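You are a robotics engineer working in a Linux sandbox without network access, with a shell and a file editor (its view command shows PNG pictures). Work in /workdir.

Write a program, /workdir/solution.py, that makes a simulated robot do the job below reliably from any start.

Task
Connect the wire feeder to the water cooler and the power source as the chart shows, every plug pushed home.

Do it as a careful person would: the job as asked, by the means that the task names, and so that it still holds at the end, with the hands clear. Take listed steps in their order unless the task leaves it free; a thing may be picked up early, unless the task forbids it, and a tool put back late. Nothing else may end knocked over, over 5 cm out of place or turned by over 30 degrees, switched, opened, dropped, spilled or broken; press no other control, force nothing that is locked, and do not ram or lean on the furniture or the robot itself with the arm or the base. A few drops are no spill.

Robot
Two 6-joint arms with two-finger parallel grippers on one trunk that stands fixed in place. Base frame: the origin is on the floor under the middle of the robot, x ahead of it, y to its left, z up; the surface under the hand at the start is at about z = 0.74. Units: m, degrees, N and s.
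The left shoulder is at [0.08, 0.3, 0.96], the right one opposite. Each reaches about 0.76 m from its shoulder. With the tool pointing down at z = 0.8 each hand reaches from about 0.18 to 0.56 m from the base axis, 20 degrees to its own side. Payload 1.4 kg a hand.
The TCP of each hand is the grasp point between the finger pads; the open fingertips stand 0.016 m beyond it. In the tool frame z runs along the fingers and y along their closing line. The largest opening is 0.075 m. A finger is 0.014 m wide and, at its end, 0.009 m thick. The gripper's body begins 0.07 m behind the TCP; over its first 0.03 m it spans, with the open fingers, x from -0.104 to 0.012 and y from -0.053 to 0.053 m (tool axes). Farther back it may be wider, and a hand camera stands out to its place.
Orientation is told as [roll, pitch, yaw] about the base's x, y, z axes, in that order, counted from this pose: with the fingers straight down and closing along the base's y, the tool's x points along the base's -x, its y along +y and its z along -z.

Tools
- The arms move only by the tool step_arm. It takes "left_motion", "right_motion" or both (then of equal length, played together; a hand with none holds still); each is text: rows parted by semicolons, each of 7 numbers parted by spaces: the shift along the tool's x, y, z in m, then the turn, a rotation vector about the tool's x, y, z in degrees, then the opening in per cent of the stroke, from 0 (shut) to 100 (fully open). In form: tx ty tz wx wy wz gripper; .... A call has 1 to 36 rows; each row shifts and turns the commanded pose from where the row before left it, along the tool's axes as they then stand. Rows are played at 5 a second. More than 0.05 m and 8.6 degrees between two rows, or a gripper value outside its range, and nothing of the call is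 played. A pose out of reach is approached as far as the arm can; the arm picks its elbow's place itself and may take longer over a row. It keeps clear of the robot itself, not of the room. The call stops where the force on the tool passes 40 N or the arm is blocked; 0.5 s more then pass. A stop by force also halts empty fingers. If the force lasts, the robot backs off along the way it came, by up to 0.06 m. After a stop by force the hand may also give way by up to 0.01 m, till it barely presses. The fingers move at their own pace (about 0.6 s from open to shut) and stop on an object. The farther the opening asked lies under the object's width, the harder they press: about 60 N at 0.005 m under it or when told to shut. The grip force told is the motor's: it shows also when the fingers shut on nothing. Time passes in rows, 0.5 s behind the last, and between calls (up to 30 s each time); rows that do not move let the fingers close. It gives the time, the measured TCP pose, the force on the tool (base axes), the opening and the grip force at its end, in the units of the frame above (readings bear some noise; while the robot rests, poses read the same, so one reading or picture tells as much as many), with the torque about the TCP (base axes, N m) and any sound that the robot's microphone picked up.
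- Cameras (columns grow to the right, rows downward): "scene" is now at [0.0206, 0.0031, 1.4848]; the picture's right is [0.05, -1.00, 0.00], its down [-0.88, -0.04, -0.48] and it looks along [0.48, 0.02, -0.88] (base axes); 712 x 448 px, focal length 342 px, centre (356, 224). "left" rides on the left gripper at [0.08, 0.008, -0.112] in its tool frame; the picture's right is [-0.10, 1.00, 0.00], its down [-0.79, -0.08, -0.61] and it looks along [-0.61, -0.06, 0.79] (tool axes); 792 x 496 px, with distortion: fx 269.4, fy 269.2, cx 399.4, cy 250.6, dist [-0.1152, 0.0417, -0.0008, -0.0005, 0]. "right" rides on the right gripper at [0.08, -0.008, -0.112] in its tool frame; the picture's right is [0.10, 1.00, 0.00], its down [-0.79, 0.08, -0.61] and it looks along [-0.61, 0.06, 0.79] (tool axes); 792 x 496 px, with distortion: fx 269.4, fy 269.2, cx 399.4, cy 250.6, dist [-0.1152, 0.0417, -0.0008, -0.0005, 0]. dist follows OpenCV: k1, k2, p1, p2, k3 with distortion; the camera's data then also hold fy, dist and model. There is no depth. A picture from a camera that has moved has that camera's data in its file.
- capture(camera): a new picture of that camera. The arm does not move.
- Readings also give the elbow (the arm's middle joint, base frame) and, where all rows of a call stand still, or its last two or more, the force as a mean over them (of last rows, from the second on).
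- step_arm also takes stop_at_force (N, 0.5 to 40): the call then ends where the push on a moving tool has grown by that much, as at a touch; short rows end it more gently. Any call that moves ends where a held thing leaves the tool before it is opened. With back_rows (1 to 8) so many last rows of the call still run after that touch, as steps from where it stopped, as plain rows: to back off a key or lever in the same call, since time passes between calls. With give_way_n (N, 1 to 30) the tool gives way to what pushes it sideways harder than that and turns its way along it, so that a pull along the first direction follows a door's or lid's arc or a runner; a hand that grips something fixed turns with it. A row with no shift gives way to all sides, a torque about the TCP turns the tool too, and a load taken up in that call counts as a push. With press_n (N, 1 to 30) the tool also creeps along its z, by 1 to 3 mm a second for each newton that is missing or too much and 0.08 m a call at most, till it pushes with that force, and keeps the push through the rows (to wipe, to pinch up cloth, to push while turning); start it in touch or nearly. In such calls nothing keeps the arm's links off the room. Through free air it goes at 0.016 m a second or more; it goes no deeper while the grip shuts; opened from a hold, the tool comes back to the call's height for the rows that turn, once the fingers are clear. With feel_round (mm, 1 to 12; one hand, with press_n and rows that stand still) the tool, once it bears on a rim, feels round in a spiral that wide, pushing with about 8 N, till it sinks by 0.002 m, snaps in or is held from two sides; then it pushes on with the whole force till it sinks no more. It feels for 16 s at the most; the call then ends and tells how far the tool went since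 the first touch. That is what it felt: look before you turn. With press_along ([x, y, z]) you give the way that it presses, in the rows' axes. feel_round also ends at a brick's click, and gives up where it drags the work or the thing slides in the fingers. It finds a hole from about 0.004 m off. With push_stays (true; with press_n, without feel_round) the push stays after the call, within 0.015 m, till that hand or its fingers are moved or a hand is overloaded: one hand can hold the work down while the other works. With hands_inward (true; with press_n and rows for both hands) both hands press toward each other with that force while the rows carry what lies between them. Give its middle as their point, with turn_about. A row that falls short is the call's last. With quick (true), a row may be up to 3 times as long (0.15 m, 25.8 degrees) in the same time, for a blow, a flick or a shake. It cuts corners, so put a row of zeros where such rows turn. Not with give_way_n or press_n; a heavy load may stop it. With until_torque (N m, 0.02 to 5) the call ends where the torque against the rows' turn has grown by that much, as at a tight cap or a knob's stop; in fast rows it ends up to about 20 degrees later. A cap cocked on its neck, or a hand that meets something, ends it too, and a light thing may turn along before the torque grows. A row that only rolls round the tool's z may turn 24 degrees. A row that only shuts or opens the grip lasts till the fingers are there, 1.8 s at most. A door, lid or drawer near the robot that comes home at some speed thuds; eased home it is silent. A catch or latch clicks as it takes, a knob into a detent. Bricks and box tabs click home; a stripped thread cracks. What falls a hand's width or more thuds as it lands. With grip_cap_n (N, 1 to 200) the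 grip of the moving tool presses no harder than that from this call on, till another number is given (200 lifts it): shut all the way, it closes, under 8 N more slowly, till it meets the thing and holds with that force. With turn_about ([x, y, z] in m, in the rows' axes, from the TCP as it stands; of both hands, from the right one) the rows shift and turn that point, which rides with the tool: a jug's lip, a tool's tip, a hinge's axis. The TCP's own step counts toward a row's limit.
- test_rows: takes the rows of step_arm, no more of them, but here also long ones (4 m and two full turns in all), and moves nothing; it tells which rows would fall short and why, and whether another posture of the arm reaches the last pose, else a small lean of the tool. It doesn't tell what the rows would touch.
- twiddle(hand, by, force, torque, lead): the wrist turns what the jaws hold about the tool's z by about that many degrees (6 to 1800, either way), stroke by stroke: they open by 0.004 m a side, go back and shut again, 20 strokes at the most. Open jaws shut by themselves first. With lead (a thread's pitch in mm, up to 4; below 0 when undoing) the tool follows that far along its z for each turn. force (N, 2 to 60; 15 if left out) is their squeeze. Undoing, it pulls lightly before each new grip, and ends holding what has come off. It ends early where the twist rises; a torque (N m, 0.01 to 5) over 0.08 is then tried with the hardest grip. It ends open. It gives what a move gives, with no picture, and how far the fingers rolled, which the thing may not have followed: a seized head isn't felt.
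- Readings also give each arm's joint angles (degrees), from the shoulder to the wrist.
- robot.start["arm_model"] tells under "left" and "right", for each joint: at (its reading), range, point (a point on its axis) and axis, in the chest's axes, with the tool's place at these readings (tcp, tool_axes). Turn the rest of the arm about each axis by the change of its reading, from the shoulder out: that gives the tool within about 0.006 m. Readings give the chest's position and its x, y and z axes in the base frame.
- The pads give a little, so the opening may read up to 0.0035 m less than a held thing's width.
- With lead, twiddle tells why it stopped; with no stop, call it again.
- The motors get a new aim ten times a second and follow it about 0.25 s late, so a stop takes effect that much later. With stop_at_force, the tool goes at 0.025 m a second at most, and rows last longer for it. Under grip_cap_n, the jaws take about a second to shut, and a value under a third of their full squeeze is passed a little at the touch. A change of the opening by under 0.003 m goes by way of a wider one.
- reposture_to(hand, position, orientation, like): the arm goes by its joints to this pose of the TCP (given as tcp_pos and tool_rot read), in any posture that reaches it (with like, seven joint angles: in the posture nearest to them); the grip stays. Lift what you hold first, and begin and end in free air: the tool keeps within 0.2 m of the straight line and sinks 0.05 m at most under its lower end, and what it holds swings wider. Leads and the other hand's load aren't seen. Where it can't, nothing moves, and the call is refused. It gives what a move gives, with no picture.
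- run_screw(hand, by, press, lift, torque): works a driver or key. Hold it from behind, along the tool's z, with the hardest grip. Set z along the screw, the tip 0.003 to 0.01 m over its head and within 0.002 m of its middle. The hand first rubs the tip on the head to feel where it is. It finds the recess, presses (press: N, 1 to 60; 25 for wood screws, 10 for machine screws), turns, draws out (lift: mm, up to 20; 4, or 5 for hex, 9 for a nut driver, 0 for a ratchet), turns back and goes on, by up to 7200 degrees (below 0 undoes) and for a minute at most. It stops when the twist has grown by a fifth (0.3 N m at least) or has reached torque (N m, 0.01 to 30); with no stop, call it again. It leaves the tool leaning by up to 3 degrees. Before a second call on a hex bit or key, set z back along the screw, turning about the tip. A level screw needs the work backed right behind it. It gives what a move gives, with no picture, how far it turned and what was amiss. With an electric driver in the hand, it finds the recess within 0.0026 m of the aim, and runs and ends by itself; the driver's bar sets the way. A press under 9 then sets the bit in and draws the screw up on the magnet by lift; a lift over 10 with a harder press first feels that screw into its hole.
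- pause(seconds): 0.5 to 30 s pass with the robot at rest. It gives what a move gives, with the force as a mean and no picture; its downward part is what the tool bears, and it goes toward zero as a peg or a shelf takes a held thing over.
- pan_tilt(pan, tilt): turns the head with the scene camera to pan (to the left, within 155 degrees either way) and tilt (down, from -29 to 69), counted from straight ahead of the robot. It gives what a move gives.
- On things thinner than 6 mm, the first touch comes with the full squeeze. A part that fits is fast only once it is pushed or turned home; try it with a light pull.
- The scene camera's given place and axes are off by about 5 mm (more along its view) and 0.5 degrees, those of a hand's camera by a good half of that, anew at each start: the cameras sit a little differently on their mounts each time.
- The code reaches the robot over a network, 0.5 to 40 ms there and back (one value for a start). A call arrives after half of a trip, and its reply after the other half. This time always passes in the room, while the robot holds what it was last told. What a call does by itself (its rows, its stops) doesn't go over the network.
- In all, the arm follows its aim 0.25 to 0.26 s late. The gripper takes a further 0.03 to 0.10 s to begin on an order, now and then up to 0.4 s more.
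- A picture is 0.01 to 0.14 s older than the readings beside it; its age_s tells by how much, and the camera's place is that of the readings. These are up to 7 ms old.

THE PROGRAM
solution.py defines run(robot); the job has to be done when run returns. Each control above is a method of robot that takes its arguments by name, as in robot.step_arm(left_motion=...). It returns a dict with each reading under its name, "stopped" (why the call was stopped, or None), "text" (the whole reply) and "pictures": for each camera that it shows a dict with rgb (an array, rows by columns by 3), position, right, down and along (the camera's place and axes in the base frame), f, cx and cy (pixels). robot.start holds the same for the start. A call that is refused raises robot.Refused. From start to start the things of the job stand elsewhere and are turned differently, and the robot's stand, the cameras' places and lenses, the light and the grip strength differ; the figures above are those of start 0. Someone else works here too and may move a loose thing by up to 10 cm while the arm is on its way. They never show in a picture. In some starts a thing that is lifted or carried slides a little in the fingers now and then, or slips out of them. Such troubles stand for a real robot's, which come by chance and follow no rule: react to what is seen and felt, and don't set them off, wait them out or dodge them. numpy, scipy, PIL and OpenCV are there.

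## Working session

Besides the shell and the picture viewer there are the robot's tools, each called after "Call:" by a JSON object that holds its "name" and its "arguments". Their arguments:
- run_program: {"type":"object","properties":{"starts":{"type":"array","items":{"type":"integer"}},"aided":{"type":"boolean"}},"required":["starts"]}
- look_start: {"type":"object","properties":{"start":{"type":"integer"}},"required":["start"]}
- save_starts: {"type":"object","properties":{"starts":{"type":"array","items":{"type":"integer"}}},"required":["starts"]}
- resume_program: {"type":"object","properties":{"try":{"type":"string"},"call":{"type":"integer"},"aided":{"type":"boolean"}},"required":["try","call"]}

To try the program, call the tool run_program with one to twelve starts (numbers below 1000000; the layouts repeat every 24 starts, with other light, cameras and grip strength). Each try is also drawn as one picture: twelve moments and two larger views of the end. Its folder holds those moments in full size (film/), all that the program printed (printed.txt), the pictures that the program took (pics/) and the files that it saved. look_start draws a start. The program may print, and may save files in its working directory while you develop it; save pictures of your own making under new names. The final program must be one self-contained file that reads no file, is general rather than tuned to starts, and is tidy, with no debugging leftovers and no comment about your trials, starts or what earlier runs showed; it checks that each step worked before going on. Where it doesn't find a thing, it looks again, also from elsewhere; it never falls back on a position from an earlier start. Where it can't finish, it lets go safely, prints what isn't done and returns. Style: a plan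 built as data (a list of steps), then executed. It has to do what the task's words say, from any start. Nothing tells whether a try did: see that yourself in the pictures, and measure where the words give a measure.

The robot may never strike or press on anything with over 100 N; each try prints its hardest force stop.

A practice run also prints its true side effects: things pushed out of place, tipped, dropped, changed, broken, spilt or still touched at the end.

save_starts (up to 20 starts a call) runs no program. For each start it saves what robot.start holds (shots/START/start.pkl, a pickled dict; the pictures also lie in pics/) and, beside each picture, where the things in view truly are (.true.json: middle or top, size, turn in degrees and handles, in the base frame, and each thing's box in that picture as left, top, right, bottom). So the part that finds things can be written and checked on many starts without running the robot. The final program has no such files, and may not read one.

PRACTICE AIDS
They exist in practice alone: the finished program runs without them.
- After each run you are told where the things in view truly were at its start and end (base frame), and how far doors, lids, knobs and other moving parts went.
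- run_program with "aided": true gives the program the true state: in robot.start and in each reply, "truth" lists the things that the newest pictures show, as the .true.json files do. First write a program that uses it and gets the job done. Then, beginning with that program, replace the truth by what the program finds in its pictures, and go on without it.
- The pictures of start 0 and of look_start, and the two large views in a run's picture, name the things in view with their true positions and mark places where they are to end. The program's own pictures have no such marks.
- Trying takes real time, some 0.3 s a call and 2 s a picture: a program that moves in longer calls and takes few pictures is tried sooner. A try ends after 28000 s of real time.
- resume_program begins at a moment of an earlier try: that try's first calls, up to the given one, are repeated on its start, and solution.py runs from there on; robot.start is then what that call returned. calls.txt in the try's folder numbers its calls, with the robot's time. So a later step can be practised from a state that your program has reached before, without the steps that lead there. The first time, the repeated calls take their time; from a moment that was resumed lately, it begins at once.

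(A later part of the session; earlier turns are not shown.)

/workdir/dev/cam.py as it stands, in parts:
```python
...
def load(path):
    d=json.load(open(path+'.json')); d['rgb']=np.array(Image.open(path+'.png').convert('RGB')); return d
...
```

View /workdir/dev/g1.png

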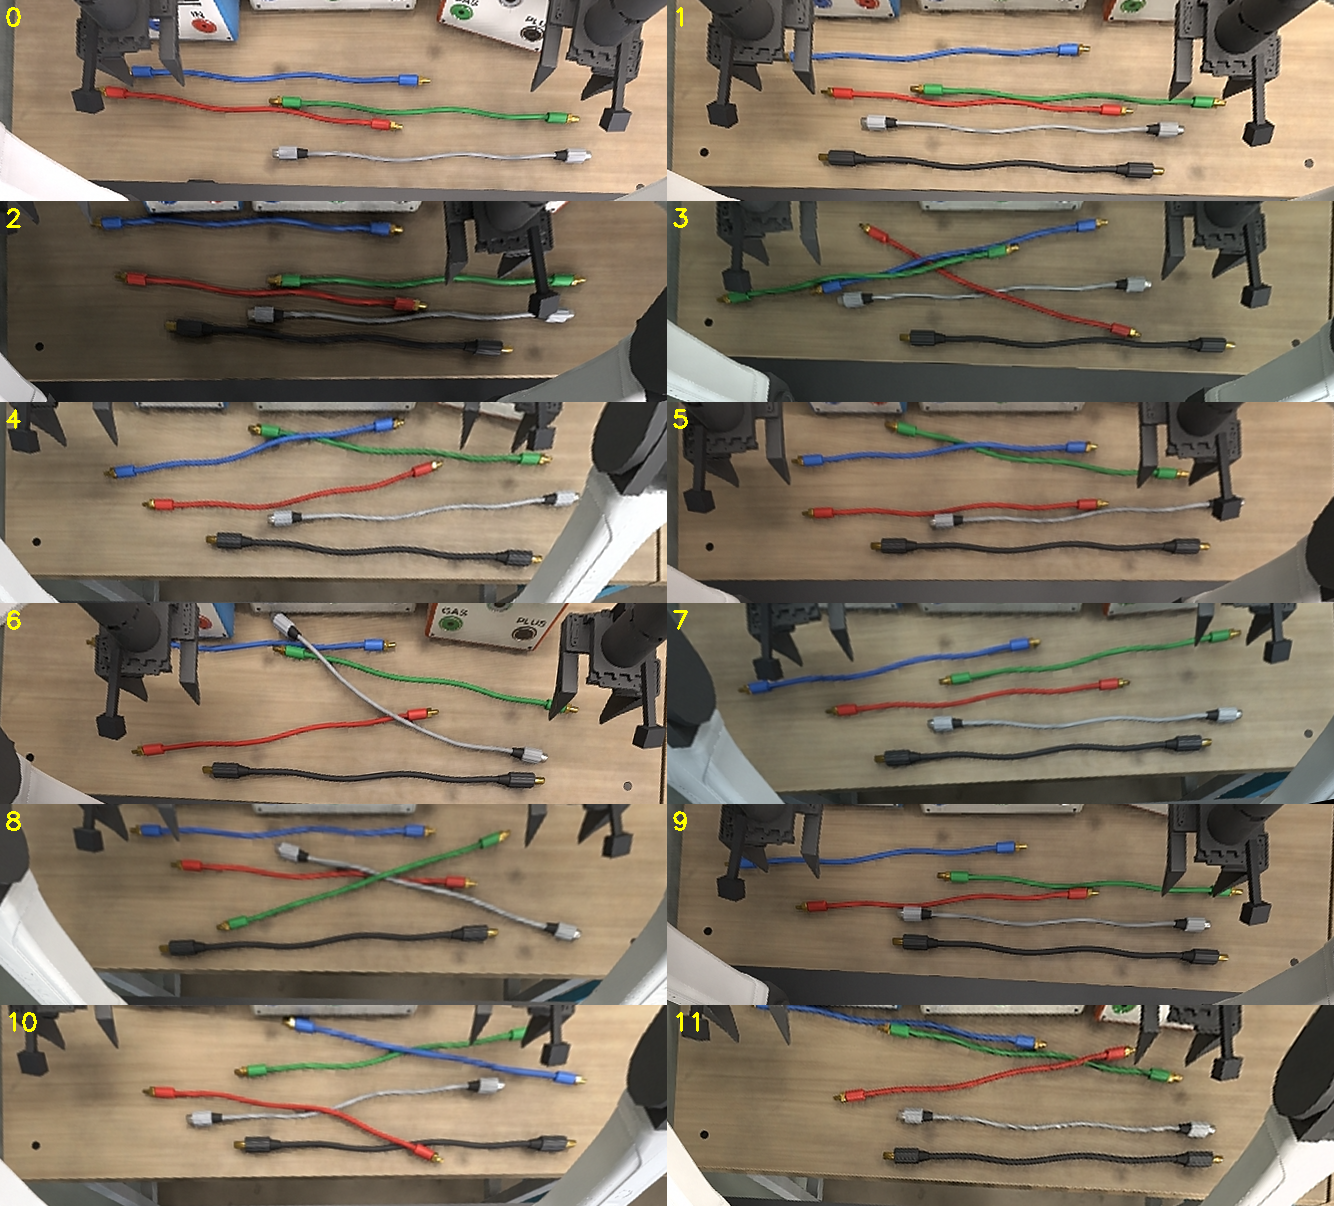

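View /workdir/dev/g2.png

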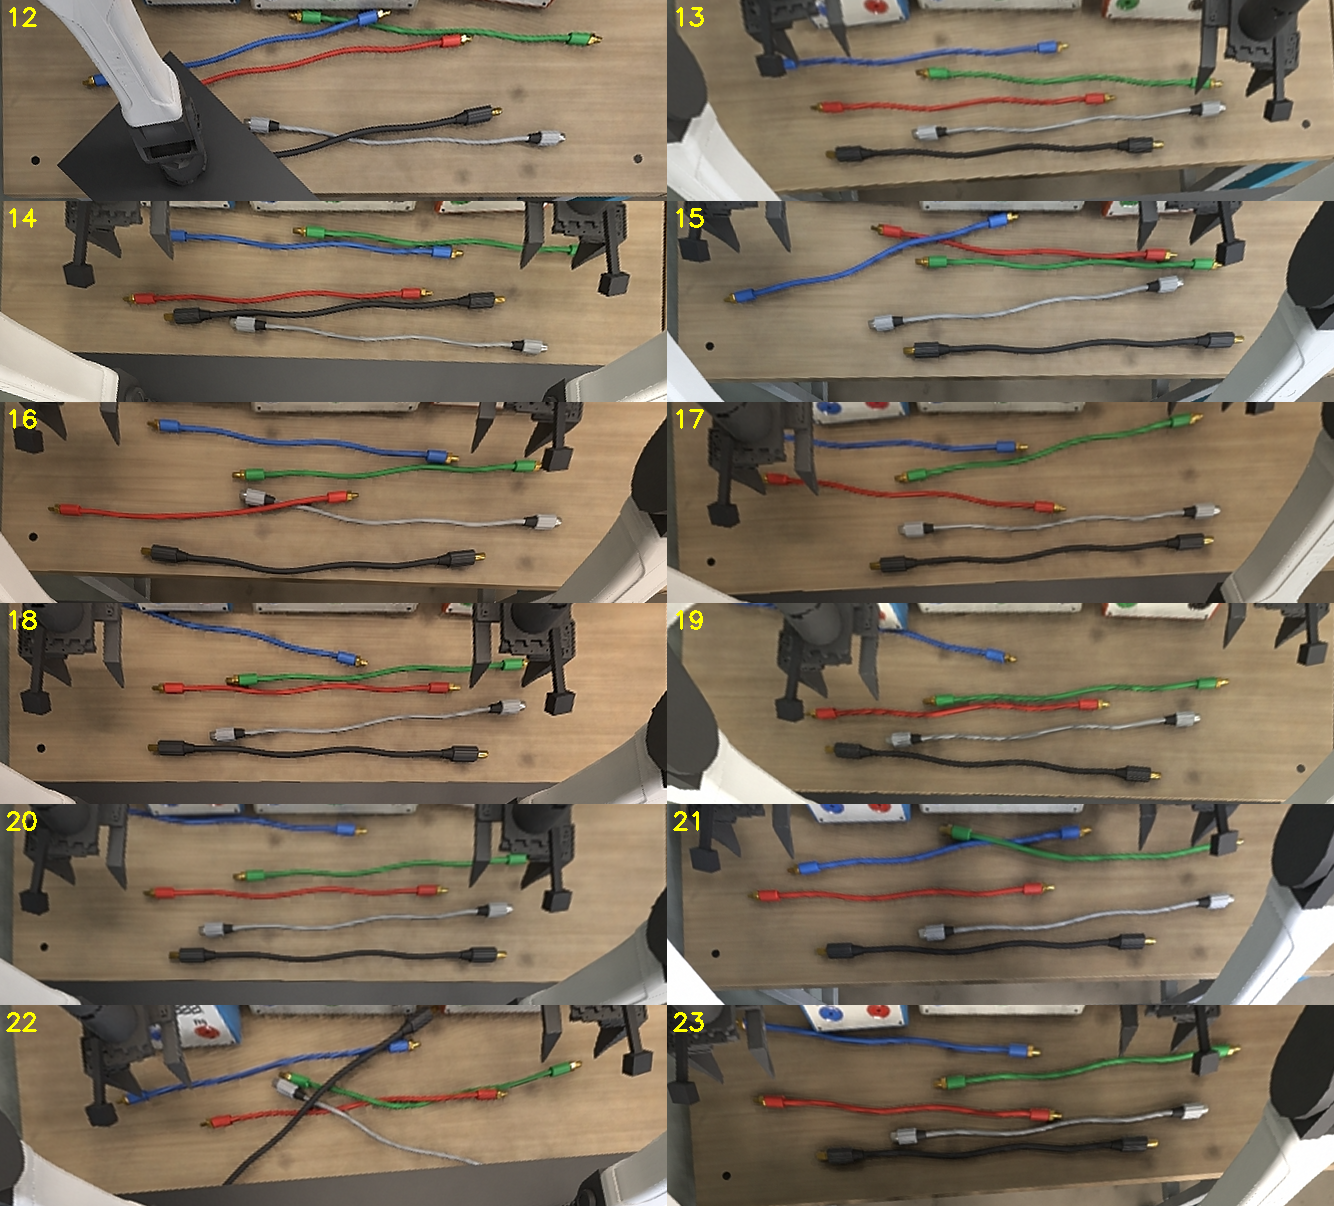

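```bash
cd /workdir; python3 dev/sm.py '024_start*' | cut -c1-1500
```

```text
##### 024_start0
black 25s: [14] L~f 32/+16@94 s130 flip r-30 m-10 0.00 blind high8 !! the fingers did not close on it alone; [26] L~f 32/+13@94 s154 flip r-30 m-18 0.00 blind high7 !! the fingers did not close on it alone; [38] L~f 33/+10@89 s190 flip r-30 m-32 0.00 blind SHORT high9 !! the fingers did not close on it alone; [50] L~f 33/+10@84 s178 flip l20 r-30 m-26 0.00 blind SHORT high10 !! the fingers did not close on it alone; [62] L~f 33/+17@94 s118 l20 r30 m-35 0.00 blind SHORT high15 !! the fingers did not close on it alone; [74] L~f 33/+13@89 s154 flip r-30 m-24 0.00 blind SHORT high10 !! the fingers did not close on it alone; [86] L~f 33/+16@94 s130 flip r-30 m-35 0.00 blind SHORT high12 !! the fingers did not close on it alone; [98] L~f 33/+7@84 s226 flip l20 r-30 m-44 0.00 blind SHORT high15 !! the fingers did not close on it alone; [110] L~f 33/+13@89 s142 flip r-30 m-22 0.00 blind SHORT high13 !! the fingers did not close on it alone; [122] L~f 33/+2@99 s274 flip l-20 r-30 m-42 0.00 blind SHORT high19 !! the fingers did not close on it alone; [134] L~f 33/+7@79 s214 flip l40 r-30 m-41 0.00 blind SHORT high14 !! the fingers did not close on it alone; [146] L~f 33/+1@99 s274 flip l-20 r-30 m-40 0.00 blind SHORT high16 !! the fingers did not close on it alone; [158] L~f 33/+10@89 s178 flip r-30 m-27 0.00 blind SHORT high12 !! the fingers did not close on it alone; [173] L~f 32/-6@94 s106 flip r-30 m-9 0.00 high5 !! the fingers did not close on it alone; [188] L~f 32/-9@89 s130 fli
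green 716s: [263] L~f 17/+2@91 s92 flip m-1 0.81 draw [271] R~p 15/+6@-83 s28 flip l20 m2 0.83 down [284] R!p 20/-39@-90 r7 m12 0.56 !! it is not where it was seen; [288] R~p 25/-36@-105 s80 m0 0.55 high6 down [301] R!p 22/-49@-89 m14 0.69 down
##### 024_start1
black 25s: [11] L~f 26/+29@87 s34 m2 0.81 draw [19] R~p 27/-2@-96 s34 flip m2 0.71 down [32] R!p 24/-37@-92 m14 0.73 down [45] L!f 22/+41@89 m14 0.78 pushLf53 ok x1 pushRp77 roll35 ok x1
green 183s: [101] L~f 14/+8@93 s80 flip m0 0.79 draw [109] R~p 16/+17@-70 s128 flip l20 m-3 0.66 high28 !! the fingers did not close on it alone; [118] R~p 16/+15@-66 s116 flip r-15 m-5 0.45 high4 down [131] R!p 22/-47@-81 m14 0.75 down [144] L!f 22/+42@87 m14 0.83 pushLf152 ok x1 pushRp177 ok x1
grey 362s: [201] L~f 20/+16@101 s86 flip m-0 0.55 draw [209] R~p 21/+4@-88 s28 flip m3 0.59 down [222] R!p 24/-48@-85 r-7 m7 0.56 down [235] L!f 24/+48@76 r-7 m9 0.58 high4 pushLf243 ok x4 pushRp278 roll-5 ok x2
red 546s: [306] L~c 18/+33@94 s28 l20 m2 0.78 down
blue 576s: [320] L~c 8/+37@91 s28 m3 0.63 draw [328] R~f 11/+5@-70 s44 flip m2 0.42 down [341] R!f 23/-39@-82 m14 0.43 down [354] L!c 18/+37@91 m14 0.61 pushRf362 ok x1 pushLc386 ok x1
red 747s: [407] R~f 17/+1@-82 s28 flip m3 0.46 draw [415] L~c 23/-2@107 s28 flip l20 m1 0.75 down [428] R!f 19/-41@-95 m14 0.51 !! !! The red lead has slipped out of the right han; [437] R!f 20/-42@-96 m13 0.48 !! !! The red lead has slipped out of the right han; [446] R~f 21/-44@-95 s28 m3 0.50 down [459] R!f 24/-48@-93 m13 0.45 down [472] L!c 25/+41@83 m14 0.75 pushRf480 ok x1 pushLc502 ok x4
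##### 024_start19
black 25s: [11] L!f 25/+25@85 m12 0.75 draw [19] R~p 27/+0@-96 s34 flip m2 0.72 down [32] R!p 22/-53@-91 m14 0.56 pushLf40 ok x2 pushRp71 roll35 !! the plug did not find the socket; x14 down [130] R!p 18/-48@-76 m9 0.71 pushRp138 roll35 ok x1
green 284s: [164] L~f 16/+11@93 s28 flip m-11 0.82 high5 draw [172] R~p 15/+9@-90 s80 flip l20 r-15 m-4 0.74 down [185] R!p 15/-53@-94 m14 0.75 down [198] L!f 22/+31@98 m11 0.75 pushLf206 ok x1 pushRp229 ok x1
grey 446s: [253] L~f 23/+18@92 s28 flip m3 0.68 draw [261] R~p 19/+2@-91 s28 flip m-4 0.78 high4 down [274] R!p 17/-53@-93 r-7 m9 0.67 down [287] L!f 23/+30@83 r-7 m11 0.69 pushLf295 ok x2 pushRp322 roll-5 ok x1
red 609s: [349] L!c 18/+30@93 m14 0.70 down
blue 636s: [363] L~c -3/+48@74 s28 l20 r-15 m-3 0.44 draw [371] R~f 7/+15@-59 s104 r30 m-9 0.46 !! the fingers did not close on it alone; [380] R~f 5/+14@-60 s80 flip l20 r-30 m-13 0.52 blind high4 !!  row 3 (right hand): the held thing left the too; !! !! The blue lead has slipped out of the right ha; [389] R~f 5/+9@-65 s36 flip r-30 m-5 0.45 down [402] R!f 24/-42@-77 m14 0.48 down [415] L!c 17/+27@78 m14 0.49 pushRf423 roll15 ok x1 pushLc447 ok x1
red 836s: [470] R~f 18/+2@-84 s28 flip m3 0.65 draw [478] L~c 22/-1@101 s28 flip l20 m2 0.73 down [491] L!c 16/+21@75 m14 0.66 down [504] R!f 24/-50@-92 m14 0.59 pushRf512 ok x3 pushLc542 ok x1
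##### 024_start2
black 25s: [11] L~f 21/+26@87 s34 flip m2 0.90 draw [19] R~p 23/-3@-92 s34 flip m2 0.72 down [32] R!p 23/-33@-96 m12 0.40 !!  row 1 (right hand):  40 N ; [41] R!p 23/-33@-96 m12 0.41 down [54] L!f 19/+45@90 m14 0.90 pushLf62 roll-15 ok x1 pushRp87 roll40 ok x1
green 212s: [117] L~f 12/+2@95 s92 flip m-1 0.96 draw [125] R~p 15/+10@-73 s92 flip m-2 0.88 down [138] R!p 23/-41@-84 m14 0.78 down [151] NOHOLD draw [156] NOHOLD draw [161] NOHOLD down THUD THUD !! the green lead is not in view and in reach; [175] NOHOLD !! the green lead is not in view and in reach; [183] NOHOLD !! the green lead is not in view and in reach; [191] NOHOLD !! the green lead is not in view and in reach; [199] NOHOLD !! the green lead is not in view and in reach; [207] NOHOLD !! the green lead is not in view and in reach; [215] NOHOLD !! the green lead is not in view and in reach; [223] NOHOLD !! the green lead is not in view and in reach; [231] NOHOLD !! the green lead is not in view and in reach; [239] NOHOLD !! the green lead is not in view and in reach; [247] NOHOLD !! the green lead is not in view and in reach; [255] NOHOLD !! the green lead is not in view and in reach; [263] NOHOLD !! the green lead is not in view and in reach; [271] NOHOLD !! the green lead is not in view and in reach; [279] NOHOLD !! the green lead is not in view and in reach; [287] NOHOLD !! the green lead is not in view and in reach;
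grey 655s: [290] L~f 19/+12@92 s28 flip m3 0.82 draw [298] R~p 20/+0@-87 s28 flip m3 0.86 down [311] R~p 18/-43@-87 s28 m3 0.50 down [324] R!p 23/-49@-92 r-7 m9 0.71 down [337] L!f 17/+44@79 r-7 m9 0.76 high4 pushLf345 ok x1 pushRp371 roll-5 ok x3
red 861s: [404] L!c 12/+38@78 m14 0.81 down
blue 887s: [418] L~c 2/+40@94 s36 flip l40 m1 0.69 draw [426] R~f 17/-4@-89 s44 flip m2 0.73 down [439] R!f 20/-43@-113 m5 0.52 down [452] L!c 14/+38@87 r7 m5 0.67 pushRf460 !! the plug did not find the socket; x14 down down [529] R!f 24/-45@-93 m14 0.61 [536] L~c 17/-3@76 s80 flip l40 m-4 0.61 down [549] L~c 19/+38@104 s104 m-1 0.60 high6 down [562] L!c 20/+48@99 m-7 0.62 high20 !! the fingers did not close on it alone; [571] L!c 21/+48@99 m14 0.68 pushRf579 ok x3 pushLc614 ok x1
red 1300s: [638] R~f 19/+3@-85 s28 flip m3 0.80 draw [646] L~c 23/-2@107 s28 flip l20 m2 0.76 down [659] R!f 17/-40@-109 r7 m11 0.48 down [672] L!c 21/+42@75 m14 0.77 high4 pushRf680 !! the plug did not find the socket; x14 down down [750] R!f 24/-44@-87 m14 0.67 [757] L~c 27/+3@95 s28 flip r-15 m-1 0.73 down [770] L!c 21/+44@79 m14 0.79 !! it is not where it was seen; [774] L!c 29/+43@107 r30 m-1 0.48 high11 !! the fingers did not close on it alone; [783] L!c 30/+43@107 r30 m-1 0.42 high11 !! the fingers did not close on it alone;
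##### 024_start20
black 25s: [11] L~f 26/+26@90 s34 flip m2 0.76 SHORT draw [19] R~p 25/-3@-93 s34 flip l-20 m2 0.59 down [32] R!p 21/-37@-91 m14 0.61 down [45] L!f 23/+43@88 m14 0.71 high4 pushLf53 ok x1 pushRp77 roll35 ok x2
green 191s: [103] L~f 11/+15@94 s28 flip r15 m-1 0.68 draw [111] R~p 11/+3@-76 s28 r15 m-4 0.67 high9 !! the fingers did not close on it alone; [120] R~p 12/+10@-60 s92 l20 m-1 0.70 down [133] R!p 22/-48@-82 m14 0.69 down [146] L!f 18/+44@89 m14 0.73 high4 pushLf154 ok x2 pushRp178 roll5 ok x1
grey 366s: [198] L~f 21/+22@92 s28 flip m3 0.56 draw [206] R~p 20/-0@-87 s28 flip l-20 m2 0.72 down [219] R!p 19/-40@-100 r-7 m3 0.46 down [232] L!f 23/+43@78 r7 m10 0.62 high6 down [245] L!f 22/+51@84 r7 m10 0.57 high6 down [258] L!f 24/+48@86 r7 m10 0.64 high6 down [271] L!f 20/+52@89 r-7 m10 0.68 high6 down [284] L!f 24/+51@82 r7 m9 0.63 high6 down [297] L~f 21/+48@103 s86 l20 m-1 0.62 down [310] L!f 22/+48@86 r7 m9 0.60 high6 down [323] L!f 22/+43@75 r-7 m9 0.61 high5 down [336] L~f 19/+45@100 s110 flip m-1 0.64 !!  row 1 (left hand):  40 N ; [345] L~f 21/+53@94 s36 l40 m-3 0.65 high5 down down
red 722s: [365] L~c 14/+32@91 s28 l20 m2 0.64 down
blue 755s: [379] L~c -1/+46@86 s28 flip m3 0.36 draw [387] R~f 9/+7@-78 s36 flip l-20 m1 0.32 down [400] R!f 23/-46@-101 m14 0.39 down [413] L!c 14/+40@87 m14 0.47 high4 pushRf421 ok x1 pushLc445 ok x2
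red 918s: [469] R~f 15/+1@-84 s44 flip m2 0.39 draw [477] L~c 16/-7@108 s92 flip l20 m-1 0.66 down [490] R!f 16/-37@-103 r7 m12 0.44 down [503] L!c 19/+47@96 m14 0.59 high4 pushRf511 !! the plug did not click home; x8 down [566] R!f 26/-41@-91 m14 0.61 pushRf574 ok x1 pushLc597 ok x1
grey 1188s: [624] R~p 21/-0@-86 s28 flip l20 m2 0.72 draw [632] L~f 23/-1@103 s28 flip m3 0.61 down [645] R!p 17/-40@-111 r7 m7 0.51 !! it is not where it was seen; [649] R~p 18/-42@-112 s28 m3 0.53 down [662] R!p 23/-47@-89 r-7 m8 0.63 down [675] L!f 24/+45@81 r7 m10 0.65 high6 down [688] L!f 22/+41@77 r-7 m11 0.59 high5 down [701] L!f 25/+53@84 r7 m10 0.55 high6 down [714] L!f 22/+44@73 r-7 m10 0.60 high5 down [727] L!f 24/+53@85 r7 m10 0.48 high6 down [740] L!f 20/+44@72 r-7 m10 0.64 high5 down [753] L~f 25/+49@93 s86 flip l-20 m-1 0.60 high5 down [766] L!f 22/+48@82 r7 m9 0.65 high6 down down !! the grey lead is not in CTRL of the feeder.; !! the grey lead is not in CTRL of the power.;
##### 024_start3
black 24s: [11] L~f 23/+15@88 s34 flip m2 0.85 draw [19] NOHOLD draw [24] NOHOLD draw [29] NOHOLD down THUD, THUD THUD, THUD !! the black lead is not in view and in reach; [43] NOHOLD !! the black lead is not in view and in reach; [51] NOHOLD !! the black lead is not in view and in reach; [59] NOHOLD !! the black lead is not in view and in reach; [67] NOHOLD !! the black lead is not in view and in reach; [75] NOHOLD !! the black lead is not in view and in reach; [83] NOHOLD !! the black lead is not in view and in reach; [91] NOHOLD !! the black lead is not in view and in reach; [99] NOHOLD !! the black lead is not in view and in reach; [107] NOHOLD !! the black lead is not in view and in reach; [115] NOHOLD !! the black lead is not in view and in reach; [123] NOHOLD !! the black lead is not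 in view and in reach; [131] NOHOLD !! the black lead is not in view and in reach; [139] NOHOLD !! the black lead is not in view and in reach; [147] NOHOLD !! the black lead is not in view and in reach; [155] NOHOLD !! the black lead is not in view and in reach; [163] NOHOLD !! the black lead is not in view and in reach; [171] NOHOLD !! the black lead is not in view and in reach; [179] NOHOLD !! the black lead is not in view and in reach; [187] NOHOLD !! the black lead is not in view and in reach;
green 677s: [190] L~f 15/+48@99 s36 flip m2 0.80 draw [198] R~p 8/+8@-82 s28 flip m-6 0.73 high5 down [211] R!p 19/-38@-89 m14 0.76 down [224] L!f 23/+42@91 m14 0.78 pushLf232 ok x1 pushRp258 roll20 ok x1 [279] R~*red 5/+21@51 s128 l40 m-4 0.62 down THUD, THUD THUD, THUD, THUD
grey 870s: [293] L~f 16/+27@94 s28 flip m3 0.66 !!  row 1 (left hand):  40 N ; [302] L~f 15/+21@101 s86 flip m-0 0.65 draw [310] R~p 17/+4@-81 s28 flip m3 0.67 down [323] R!p 19/-35@-86 r7 m8 0.64 down [336] L!f 23/+48@91 r7 m8 0.63 pushLf344 ok x2 pushRp371 roll-5 ok x1
red 1051s: [402] NOHOLD !! the red lead is not in view and in reach; [410] NOHOLD !! the red lead is not in view and in reach; [418] NOHOLD !! the red lead is not in view and in reach;
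blue 1110s: [427] NOHOLD !! the blue lead is not in view and in reach; [435] NOHOLD !! the blue lead is not in view and in reach; [443] NOHOLD !! the blue lead is not in view and in reach; [451] NOHOLD !! the blue lead is not in view and in reach; [459] NOHOLD !! the blue lead is not in view and in reach; [467] NOHOLD !! the blue lead is not in view and in reach; [475] NOHOLD !! the blue lead is not in view and in reach; [483] NOHOLD !! the blue lead is not in view and in reach; [491] NOHOLD !! the blue lead is not in view and in reach; [499] NOHOLD !! the blue lead is not in view and in reach; [507] NOHOLD !! the blue lead is not in view and in reach;
##### 024_start4
black 24s: [11] L~f 24/+20@86 s34 flip m2 0.80 draw [19] R~p 24/+2@-94 s34 flip m2 0.72 down [32] R!p 21/-29@-90 m14 0.70 down [45] L!f 23/+49@90 m14 0.83 pushLf53 roll-15 ok x1 pushRp79 roll35 ok x1 [101] R~*blue 3/-3@-80 s104 flip l20 r-30 m-10 0.55 high10 !! the fingers did not close on it alone; [110] L~*blue 3/-2@-78 s104 l20 r30 m-14 0.66 high4 down
green 245s: [124] L~f 4/+13@84 s28 flip r30 m-5 0.78 draw [132] R~p 11/+13@-66 s92 r15 m-4 0.67 down [145] R!p 23/-47@-87 m14 0.70 down [158] L!f 20/+47@91 m14 0.80 pushLf166 ok x1 pushRp190 ok x1
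grey 404s: [214] L~f 20/+9@92 s28 flip m3 0.67 draw [222] R~p 19/+4@-87 s28 flip m3 0.68 down [235] R!p 19/-39@-91 r-7 m5 0.42 down [248] L!f 22/+48@89 r7 m8 0.57 pushLf256 roll-5 ok x1 pushRp281 roll-5 !! the plug did not click home; x1 down [314] R!p 24/-39@-85 r7 m9 0.57 pushRp322 roll-5 ok x1
red 629s: [348] L~c 17/+33@89 s28 flip l-20 m2 0.72 down
blue 660s: [362] L~c 12/+40@94 s28 flip m3 0.60 draw [370] R~f 15/+5@-84 s28 flip l-20 m2 0.36 down [383] R!f 25/-32@-82 m12 0.38 down [396] L!c 25/+47@81 m14 0.61 pushRf404 ok x2 pushLc432 ok x1
red 827s: [456] R!f 27/-26@-90 m14 0.47 draw [464] L~c 24/+0@95 s28 flip l20 m2 0.62 down [477] L!c 23/+43@92 m14 0.72 pushRf485 ok x2 pushLc513 ok x1
##### 024_start5
black 25s: [11] L~f 24/+20@89 s34 flip m2 0.84 draw [19] R~p 24/-0@-93 s34 flip m2 0.73 down [32] R!p 21/-35@-89 m14 0.76 down [45] L!f 23/+46@95 m14 0.81 pushLf53 roll-5 ok x4 pushRp89 roll35 ok x13 [151] R~*blue 6/-14@-89 s28 r30 m-5 0.29 high4 !! the fingers did not close on it alone; [160] L~*blue 9/+35@94 s28 m3 0.52 down [173] L~*blue 12/+34@102 s28 m3 0.60 down [186] L~*blue 16/+36@108 s28 m3 0.48 down [199] L~*blue 4/-2@-80 s80 l40 r15 m-5 0.58 high7 !! the fingers did not close on it alone;
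green 427s: [208] L~f 5/+9@71 s116 flip l-20 r15 m-6 0.81 high8 !! the fingers did not close on it alone; [217] L~f 4/+13@84 s80 flip r30 m-7 0.78 high7 !! the fingers did not close on it alone; [226] L~f 2/+16@71 s44 flip r30 m-14 0.85 high7 draw [234] R~p 14/+7@-90 s44 flip m2 0.76 high5 !! !! The green lead has slipped out of the right h; [243] R~p 14/+6@-84 s28 flip l-20 m2 0.80 high11 !! the fingers did not close on it alone; [252] R~p 16/+17@-83 s140 flip m-15 0.73 high5 !! the fingers did not close on it alone; [261] R~p 15/+13@-75 s104 flip m-15 0.76 high7 down THUD !!  row 7 (right hand): the held thing left the too; !! !! The green lead has slipped out of the right h; [271] R~p 11/-5@-83 s36 flip l-20 m1 0.76 high7 down THUD !!  row 15 (right hand): the held thing left the to; !! !! The green lead has slipped out of the right h; [281] R~p 27/-13@-165 s92 flip l-20 r30 m-21 0.00 THUD high14 !! the fingers did not close on it alone; !! !! The green lead has slipped out of the left ha; [292] L~f 4/+3@53 s104 flip l-20 r15 m-6 0.86 [299] R~p 24/-12@-155 s128 flip r30 m-20 0.00 high14 !! the fingers did not close on it alone; [308] R~p 20/-10@-145 s164 flip l40 r30 m-28 0.00 high20 !! the fingers did not close on it alone; [317] R~p 29/-14@-165 s80 flip l-20 r30 m-16 0.00 blind high11 !! the fingers did not close on it alone; [326] R~p 24/-12@-155 s128 flip r30 m-20 0.00 high11 !! the fingers did not close on it alone; [335] R~p 20/-10@-145 s176 flip l40 r30 m-33 0.00 SH
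grey 828s: [383] L~f 19/+5@102 s86 flip m-0 0.65 draw [391] R~p 16/+3@-83 s28 flip l-20 m2 0.66 high12 down [404] R!p 24/-43@-82 r-7 m8 0.59 down [417] L!f 16/+45@79 r7 m8 0.63 high5 down [430] L!f 17/+42@86 r-7 m9 0.61 high5 down [443] L!f 12/+40@84 r-7 m9 0.64 pushLf451 ok x2 pushRp479 roll-5 ok x1 [504] L~*blue 24/+31@113 s80 flip m0 0.69 down [517] R~*green 19/+13@-103 s80 flip m0 0.82 down [530] L~*green 20/+38@110 s28 m3 0.79 high10 down
red 1143s: [544] L!c 17/+33@85 r15 m8 0.80 high14 !! the fingers did not close on it alone; [553] L~c 19/+36@92 s28 flip l-20 m2 0.72 down [566] L~*green 13/+7@-106 s128 l-20 m-4 0.76 down
blue 1230s: [580] L~c 16/+28@103 s28 flip m3 0.54 draw [588] R~f 13/+4@-72 s28 flip l-20 m2 0.48 !! !! The blue lead has slipped out of the right ha; [597] R~f 14/+9@-81 s80 flip m0 0.46 down [610] R!f 23/-43@-84 m14 0.53 down [623] L!c 20/+45@98 m14 0.60 high5 pushRf631 ok x2 pushLc662 ok x2
red 1429s: [689] R~f 23/+2@-89 s28 flip m3 0.67 draw [697] L~c 23/-2@106 s28 flip l20 m-1 0.70 down [710] R!f 15/-48@-93 m14 0.57 down [723] L!c 24/+41@92 r7 m12 0.74 high5 down [736] L!c 21/+47@91 m14 0.73 high4
##### 024_start7
black 25s: [11] L~f 26/+19@92 s34 flip m2 0.83 draw [19] R~p 21/+1@-102 s42 flip m-2 0.64 high4 down [32] R!p 23/-45@-90 m14 0.79 down [45] L!f 23/+35@88 m14 0.82 pushLf53 ok x1 pushRp77 roll35 ok x1
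green 182s: [99] L~f 12/+8@99 s28 flip r15 m-1 0.74 draw [107] R~p 14/+10@-86 s80 flip l20 r-15 m-4 0.62 down [120] R!p 23/-47@-88 m14 0.74 down [133] L!f 22/+32@91 m14 0.72 THUD !!  row 1 (left hand): the held thing left the tool; !! !! The green lead has slipped out of the left ha; [143] L!f 24/+32@95 m14 0.75 pushLf151 ok x1 pushRp174 !!  row 6 (right hand): the arm was blocked; the co; x7 down [223] L!p 23/-33@-92 m13 0.49 pushLp231 roll-15 ok x1
grey 456s: [255] L~f 19/+10@88 s28 flip m3 0.57 draw [263] R~p 18/+2@-84 s28 flip m3 0.64 down [276] R!p 23/-47@-86 r-7 m8 0.56 down [289] L!f 25/+30@87 r-7 m7 0.60 high4 pushLf297 ok x1 pushRp322 roll-5 ok x2
red 618s: [348] L!c 18/+26@96 r7 m10 0.70 down
blue 646s: [362] L!c 13/+42@99 r-7 m12 0.53 draw [370] R~f 10/+7@-73 s28 flip r-30 m-5 0.35 down [383] R!f 26/-43@-85 m14 0.38 pushRf391 roll10 ok x1 pushLc414 !! the plug did not find the socket; x14 down [474] L!c 14/+48@74 m14 0.48 pushLc482 ok x2
red 912s: [510] R~f 17/+3@-80 s28 flip m3 0.64 draw [518] L~c 20/+2@97 s28 flip l20 m2 0.72 down [531] L!c 24/+28@83 m14 0.66 down [544] R!f 26/-43@-85 m14 0.57 pushRf552 ok x1 pushLc575 ok x2
##### 024_start9
black 24s: [11] L~f 24/+16@87 s34 flip m2 0.86 draw [19] R~p 21/+8@-94 s106 flip m-1 0.66 down [32] R!p 24/-47@-96 m14 0.79 down [45] L!f 22/+47@95 m14 0.87 high4 pushLf53 ok x1 pushRp82 roll35 ok x5
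green 209s: [117] L~f 11/+9@85 s28 flip m3 0.82 draw [125] R~p 15/+17@-83 s140 flip l20 m-7 0.70 high9 down [138] R!p 16/-48@-75 m9 0.77 down [151] L!f 23/+42@95 m14 0.87 high4 pushLf159 ok x1 pushRp183 ok x1
grey 364s: [202] L~f 19/+10@99 s86 flip m-0 0.65 draw [210] R~p 20/+4@-88 s28 flip l-20 m2 0.70 down [223] R!p 19/-49@-87 r-7 m8 0.60 down [236] L!f 22/+48@80 r7 m8 0.61 high5 down [249] L!f 22/+42@83 r-7 m9 0.54 high4 down [262] L!f 22/+51@83 r7 m9 0.63 high5 down [275] L!f 24/+46@83 r7 m8 0.66 high5 down [288] L!f 20/+48@78 r-7 m8 0.64 high6 down [301] L~f 24/+50@81 s28 l20 m2 0.63 down [314] L!f 22/+45@96 r7 m7 0.59 high5 pushLf322 ok x2 pushRp348 roll-5 ok x2
red 692s: [373] L~c 17/+36@94 s28 l20 m2 0.78 down
blue 724s: [387] L~c 9/+48@94 s28 flip m3 0.64 draw [395] R~f 7/+8@-72 s28 flip l-20 r-15 m-2 0.58 down [408] R!f 23/-44@-90 m14 0.66 down [421] L!c 24/+42@80 r7 m12 0.66 high4 pushRf429 ok x2 pushLc456 ok x1
red 889s: [481] R~f 17/+1@-80 s28 flip m3 0.73 draw [489] L~c 24/+1@105 s28 flip l20 m2 0.73 down [502] R!f 23/-46@-100 m14 0.73 down [515] L!c 23/+44@91 m14 0.76 pushRf523 ok x1 pushLc547 ok x1
```

```bash
cd /workdir; ls runs/024_start1 | grep -v snap | head; grep -h -B3 "slipped\|left the tool" runs/02[0-4]*/log.txt | grep -v "^--" | cut -c1-150 | grep "hold\|shut\|left the\|slipped\|carry" | head -90
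```

```text
calls.txt
film.png
log.pkl
log.txt
printed.txt
solution.py
[193 479s] shut 0.0074 F [ 2.4 -0.8  6.3] tool err [ 1.3 -0.7  3.4] [-0.1 -0.1 -0.3]
[194 480s] carry L 22/+44@90 h7
[195 484s]    | stopped in row 14 (left hand): the held thing left the tool; the commanded pose is now the measured one
[195 484s] !! Setback: a move was stopped in row 14 (left hand): the held thing left the tool; the commanded pose is now the measured one
[195 484s] !! The black lead has slipped out of the left hand.
[433 805s] shut 0.0161 F [0.5 2.9 6.8] tool err [-0.8  0.  -0.2] [-0.1  0.3 -0.2]
[434 806s] !! The red lead has slipped out of the right hand.
[442 823s] shut 0.0158 F [0.4 3.4 8.5] tool err [-2.3 -0.5 -0.3] [-0.1  0.3 -0.1]
[443 824s] !! The red lead has slipped out of the right hand.
[380 677s] hold R~f 5/+14@-60 s80 flip l20 r-30 m-13 match 0.52 T(-4 -2.7 0.0) tilt 90
[385 691s] shut 0.0071 F [-0.8 -1.6  2.7] tool err [0.8 1.4 3.9] [ 0.5 -0.1  0. ]
[386 693s]    | stopped in row 3 (right hand): the held thing left the tool; the commanded pose is now the measured one
[386 693s] !! Setback: a move was stopped in row 3 (right hand): the held thing left the tool; the commanded pose is now the measured one
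[386 693s] !! The blue lead has slipped out of the right hand.
[234 477s] hold R~p 14/+7@-90 s44 flip l0 r0 m2 match 0.76 T(3 1.4 0.0) tilt 90
[239 490s] shut 0.0159 F [ 0.2  0.6 10.2] tool err [1.8 0.6 5.4] [ 0.7  0.6 -0.4]
[240 491s] !! The green lead has slipped out of the right hand.
[267 554s] carry R 21/-39@-90 h7 L 21/-0@90 h7
[268 559s]    | stopped in row 7 (right hand): the held thing left the tool; the commanded pose is now the measured one
[268 559s] !! Setback: a move was stopped in row 7 (right hand): the held thing left the tool; the commanded pose is now the measured one
[268 559s] !! The green lead has slipped out of the right hand.
[277 576s] carry R 23/-48@-100 h7 L 15/-3@80 h7
[278 583s]    | stopped in row 15 (right hand): the held thing left the tool; the commanded pose is now the measured one
[278 583s] !! Setback: a move was stopped in row 15 (right hand): the held thing left the tool; the commanded pose is now the measured one
[278 583s] !! The green lead has slipped out of the right hand.
[286 598s] shut 0.0 F [ 1.6 -0.8  0.1] tool err [ 4.7  9.8 14.3] [0.  0.2 0.4]
[286 598s] !! The green lead has slipped out of the left hand.
[588 1248s] hold R~f 13/+4@-72 s28 flip l-20 r0 m2 match 0.48 T(2 0.5 1.0) tilt 91
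[593 1262s] shut 0.0162 F [-2.2 -1.9  0.8] tool err [ 1.1 -1.3 -0. ] [-0.   0.9 -0.1]
[594 1263s] !! The blue lead has slipped out of the right hand.
[138 273s] shut 0.0159 F [ 0.3 -1.   4.5] tool err [ 0.7 -2.   1.7] [ 0.3 -0.3 -0. ]
[139 274s] carry L 8/+0@0 h6 R 24/-30@-70 h7
[140 276s]    | stopped in row 1 (left hand): the held thing left the tool; the commanded pose is now the measured one
[140 276s] !! Setback: a move was stopped in row 1 (left hand): the held thing left the tool; the commanded pose is now the measured one
[140 276s] !! The green lead has slipped out of the left hand.
```

```bash
cd /workdir; grep -h "tips\|push\|snap" runs/024_start1/log.txt | sed -n 13,18p | cut -c1-900; python3 - <<'E'
import pickle,numpy as np
L=pickle.load(open('/workdir/runs/024_start1/log.pkl','rb'))
for n,name,kw,r in L:
    if name=='capture' and n>270:
        g=[(np.round(t['centre'],4).tolist(),t.get('tilt'),t.get('turn')) for t in r['truth'] if t['name']=='grey plug' and 'centre' in t]
        print(n,kw['camera'],g)
    if 'heard' in r['text']: print(n,[l for l in r['text'].split('\n') if 'heard' in l])
E
```

```text
[243 462s] push Lf roll 0 held [-0.4  0.  -7.1] T(-3 0.6 2.2) tilt 91
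[272 501s]    | heard: snap
[273 503s]    tips  rim 4.3 [0.5 0.9 -0.3:(6.5 1.7 -1.1 11N) =0.1] [0.2 2.2 2.6:(6.4 2.7 2.7 8N) =0.0] [0.2 -0.4 1.4:(6.1 -0.3 0.5 8N) =-0.2] [0.2 4.2 -1.1:(9.1 3.6 -0.5 2N)(11.5 3.6 -2.0 9N)(12.2 3.9 -2.3 11N)(15.0 4.6 -1.6 14N)(20.2 5.1 -0.9 18N) =9.9]
[278 511s] push Rp roll -5 held [ 0.3  0.  -3.6] T(1 -0.7 -0.8) tilt 91
[300 539s]    | heard: snap
[301 542s]    tips  rim -1.8 [0.4 -0.6 1.6:(0.6 -0.4 3.2 8N) =0.2] [0.7 0.8 -0.4:(2.5 1.9 2.1 2N)(4.3 2.0 2.4 8N)(6.0 1.5 2.1 8N)(6.8 1.1 2.3 9N)(8.4 1.3 3.0 14N)(10.4 1.7 4.2 20N)(14.7 1.8 7.1 17N) =8.7]
71 ['heard: snap']
95 ['heard: snap']
171 ['heard: snap']
195 ['heard: snap']
272 ['heard: snap']
278 right [([0.488, -0.069, 0.855], 90, None), ([0.433, -0.293, 0.861], 91, None)]
300 ['heard: snap']
305 scene [([0.488, -0.069, 0.855], 90, None), ([0.471, -0.292, 0.856], 88, None)]
306 scene [([0.488, -0.069, 0.855], 90, None), ([0.471, -0.292, 0.856], 88, None)]
308 left [([0.488, -0.069, 0.855], 90, None), ([0.471, -0.292, 0.856], 88, None)]
319 scene [([0.488, -0.069, 0.855], 90, None), ([0.471, -0.292, 0.856], 88, None)]
320 scene [([0.488, -0.069, 0.855], 90, None), ([0.471, -0.292, 0.856], 88, None)]
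322 left [([0.488, -0.069, 0.855], 90, None), ([0.471, -0.292, 0.856], 88, None)]
328 scene [([0.488, -0.069, 0.855], 90, None), ([0.471, -0.292, 0.856], 88, None)]
330 right [([0.488, -0.069, 0.855], 90, None), ([0.471, -0.292, 0.856], 88, None)]
341 scene [([0.488, -0.069, 0.855], 90, None), ([0.471, -0.292, 0.856], 88, None)]
343 right [([0.488, -0.069, 0.855], 90, None), ([0.471, -0.292, 0.856], 88, None)]
354 scene [([0.47, -0.291, 0.854], 92, None)]
356 left [([0.47, -0.291, 0.854], 92, None)]
362 right [([0.482, -0.068, 0.852], 95, None), ([0.47, -0.291, 0.854], 93, None)]
380 ['heard: snap']
386 left [([0.482, -0.068, 0.852], 95, None), ([0.47, -0.291, 0.854], 93, None)]
401 ['heard: snap']
406 scene [([0.482, -0.068, 0.852], 95, None), ([0.47, -0.291, 0.854], 93, None)]
407 scene [([0.482, -0.068, 0.852], 95, None), ([0.47, -0.291, 0.854], 93, None)]
409 right [([0.482, -0.068, 0.852], 95, None), ([0.47, -0.291, 0.854], 93, None)]
415 scene [([0.482, -0.068, 0.852], 95, None), ([0.47, -0.291, 0.854], 93, None)]
417 left [([0.482, -0.068, 0.852], 95, None), ([0.47, -0.291, 0.854], 93, None)]
428 scene [([0.482, -0.068, 0.852], 95, None), ([0.47, -0.291, 0.854], 93, None)]
430 right [([0.482, -0.068, 0.852], 95, None), ([0.47, -0.291, 0.854], 93, None)]
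437 scene [([0.482, -0.068, 0.852], 95, None), ([0.47, -0.291, 0.854], 93, None)]
439 right [([0.482, -0.068, 0.852], 95, None), ([0.47, -0.291, 0.854], 93, None)]
446 scene [([0.482, -0.068, 0.852], 95, None), ([0.47, -0.291, 0.854], 93, None)]
448 right [([0.482, -0.068, 0.852], 95, None), ([0.47, -0.291, 0.854], 93, None)]
459 scene [([0.482, -0.068, 0.852], 95, None), ([0.47, -0.291, 0.854], 93, None)]
461 right [([0.482, -0.068, 0.852], 95, None), ([0.47, -0.291, 0.854], 93, None)]
472 scene [([0.482, -0.068, 0.851], 97, None), ([0.47, -0.291, 0.854], 93, None)]
474 left [([0.482, -0.068, 0.851], 97, None), ([0.47, -0.291, 0.854], 93, None)]
480 right [([0.482, -0.068, 0.852], 95, None), ([0.47, -0.291, 0.854], 93, None)]
496 ['heard: snap']
502 left [([0.482, -0.067, 0.852], 95, None), ([0.47, -0.291, 0.854], 93, None)]
530 ['heard: snap']
535 scene [([0.482, -0.067, 0.852], 96, None), ([0.47, -0.291, 0.854], 93, None)]
```

```bash
cd /workdir; awk -F'[][ ]' '$2>=341 && $2<=363' runs/024_start1/log.txt | cut -c1-170; cat dev/path.py; python3 dev/path.py 024_start1 346 362 | cut -c1-200 | head -70
```

```text
[341 635s] hold R!f 23/-39@-82 s53 l47 r0 m14 match 0.43 T(0 1.1 0.0) tilt 90
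[343 640s] aimed [0.  0.6] -0.1 T(0 0.5 0.0) tilt 90
[346 646s] shut 0.0156 F [-1.  -0.3  0.6] tool err [-0.1  1.1  1.5] [-0.1  0.1  0.1]
[347 647s] down L
[347 647s] carry L 18/+39@90 h7 R 9/-1@-55 h7
[354 669s] hold L!c 18/+37@91 s53 l47 r0 m14 match 0.61 T(-0 1.0 0.0) tilt 90
[356 674s] look left False drift [-0.  0. -0.] [0. 0. 0.] [ 0.4  1.   0.4 -3.8  1.6 -1.9]
[356 674s] aimed [0.1 4.2] -1.0 T(-0 -2.7 0.0) tilt 90
[359 680s] shut 0.0158 F [-1.9 -0.6  2. ] tool err [-1.  -0.   2.4] [ 0.1 -0.2  0.5]
[360 681s] carry R 8/+11@-0 h6 L 24/+44@100 h7
[362 687s] push Rf roll 0 held [ 0.1  0.  -1.4] T(0 0.8 -0.5) tilt 92
"""path.py run from to : the held spine along commanded rows (feeder frame)"""
import sys,glob,pickle; sys.path.insert(0,'/workdir/dev')
import harness as H; from sol import *
run,lo,hi=sys.argv[1],int(sys.argv[2]),int(sys.argv[3]); d='/workdir/runs/'+run
L=pickle.load(open(d+'/log.pkl','rb')); snaps=sorted(glob.glob(d+'/snap_*'))
f=[s for s in snaps if int(s.split('snap_')[1][:3])<lo][-1]; job,_=H.load(f); H.JOB[0]=job; print(f.split('/')[-1],list(job.holds))
def pose(r,s): return Pose(np.array(r[s+'_tcp_pos'],float),Rotation.from_euler('xyz',r[s+'_tool_rot'],degrees=True).as_matrix()@np.diag([-1.,1,-1]))
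last=None
for n,name,kw,r in L:
    if lo<=n<=hi and name=='step_arm':
        for s in SIDES:
            if s+'_motion' in kw:
                p=pose(last,s); out=[]
                for row in kw[s+'_motion'].split(';'):
                    v=np.array(row.split(),float); p=p.nudged(np.r_[v[:3],v[3:6]*DEG]); t=job.calibration.true_tool(s,p)
                    out.append(H.ts(s,t)[2:] if s in job.holds else H.fr(t)+f' h{(t.at[2]-TABLE)*100:.0f}')
                print(n,s,' | '.join(out[::int(sys.argv[4]) if len(sys.argv)>4 else 1]))
    if 'left_tcp_pos' in r: last=r
snap_343_look.pkl ['left']
346 right 24/-39@97 h2 | 24/-39@97 h2
347 right 24/-38@97 h4 | 24/-38@97 h6 | 24/-38@98 h8
348 left 20/+8@66 h8 | 19/+9@67 h9 | 19/+13@72 h8 | 19/+18@77 h8 | 19/+20@78 h8 | 19/+23@79 h7 | 19/+26@80 h7 | 19/+28@82 h7 | 18/+31@84 h8 | 18/+33@86 h8 | 18/+36@88 h8 | 18/+39@90 h7 | 18/+39@90 h7 
348 right 22/-36@99 h8 | 21/-34@99 h9 | 20/-30@101 h8 | 18/-26@104 h8 | 17/-23@107 h8 | 16/-19@111 h8 | 15/-16@114 h8 | 14/-13@115 h9 | 12/-10@115 h10 | 11/-7@115 h10 | 10/-4@120 h9 | 9/-1@125 h9 | 9/
349 left 18/+40@90 h6 | 18/+40@90 h5 | 18/+40@90 h5
350 left 18/+40@90 h4 | 18/+40@90 h4 | 18/+40@90 h3 | 18/+40@90 h3 | 18/+40@90 h2 | 18/+40@90 h2 | 18/+40@90 h2 | 18/+41@90 h1
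351 left 18/+40@90 h1 | 18/+40@90 h1
352 left 18/+40@90 h3 | 18/+40@90 h5 | 18/+39@90 h7
353 left 18/+39@84 h10 | 17/+38@78 h13 | 17/+38@73 h16 | 16/+37@67 h19 | 16/+37@62 h22 | 16/+36@56 h24 | 15/+36@50 h27 | 15/+35@45 h30 | 14/+35@38 h33 | 14/+34@32 h36 | 13/+33@24 h39 | 13/+33@16 h42 |
355 left 12/+32@4 h44 | 13/+33@13 h41 | 13/+33@21 h38 | 14/+33@28 h35 | 14/+34@36 h32 | 15/+34@43 h29 | 15/+35@51 h26 | 15/+35@58 h23 | 16/+35@65 h20 | 16/+36@71 h17 | 17/+36@78 h13 | 17/+36@85 h10 | 
357 left 18/+37@90 h6 | 18/+37@90 h4 | 18/+37@90 h4
358 left 18/+37@91 h4 | 18/+37@90 h3 | 18/+37@90 h3 | 18/+38@90 h3 | 18/+38@90 h2 | 18/+38@90 h2 | 18/+38@90 h1 | 18/+38@90 h1
359 left 18/+38@90 h1 | 18/+38@90 h1
360 left 18/+37@90 h3 | 18/+37@90 h5 | 18/+37@90 h7
361 left 17/+38@89 h7 | 17/+38@88 h7 | 18/+39@92 h8 | 19/+40@95 h8 | 20/+41@98 h8 | 21/+42@98 h8 | 22/+43@99 h8 | 23/+44@99 h7 | 24/+45@100 h7 | 24/+45@100 h7
361 right 9/-3@137 h8 | 9/-2@141 h7 | 9/-0@146 h8 | 9/+2@151 h9 | 9/+4@157 h10 | 9/+6@162 h9 | 8/+8@168 h9 | 8/+9@174 h8 | 8/+11@-180 h7 | 8/+11@-180 h7
```

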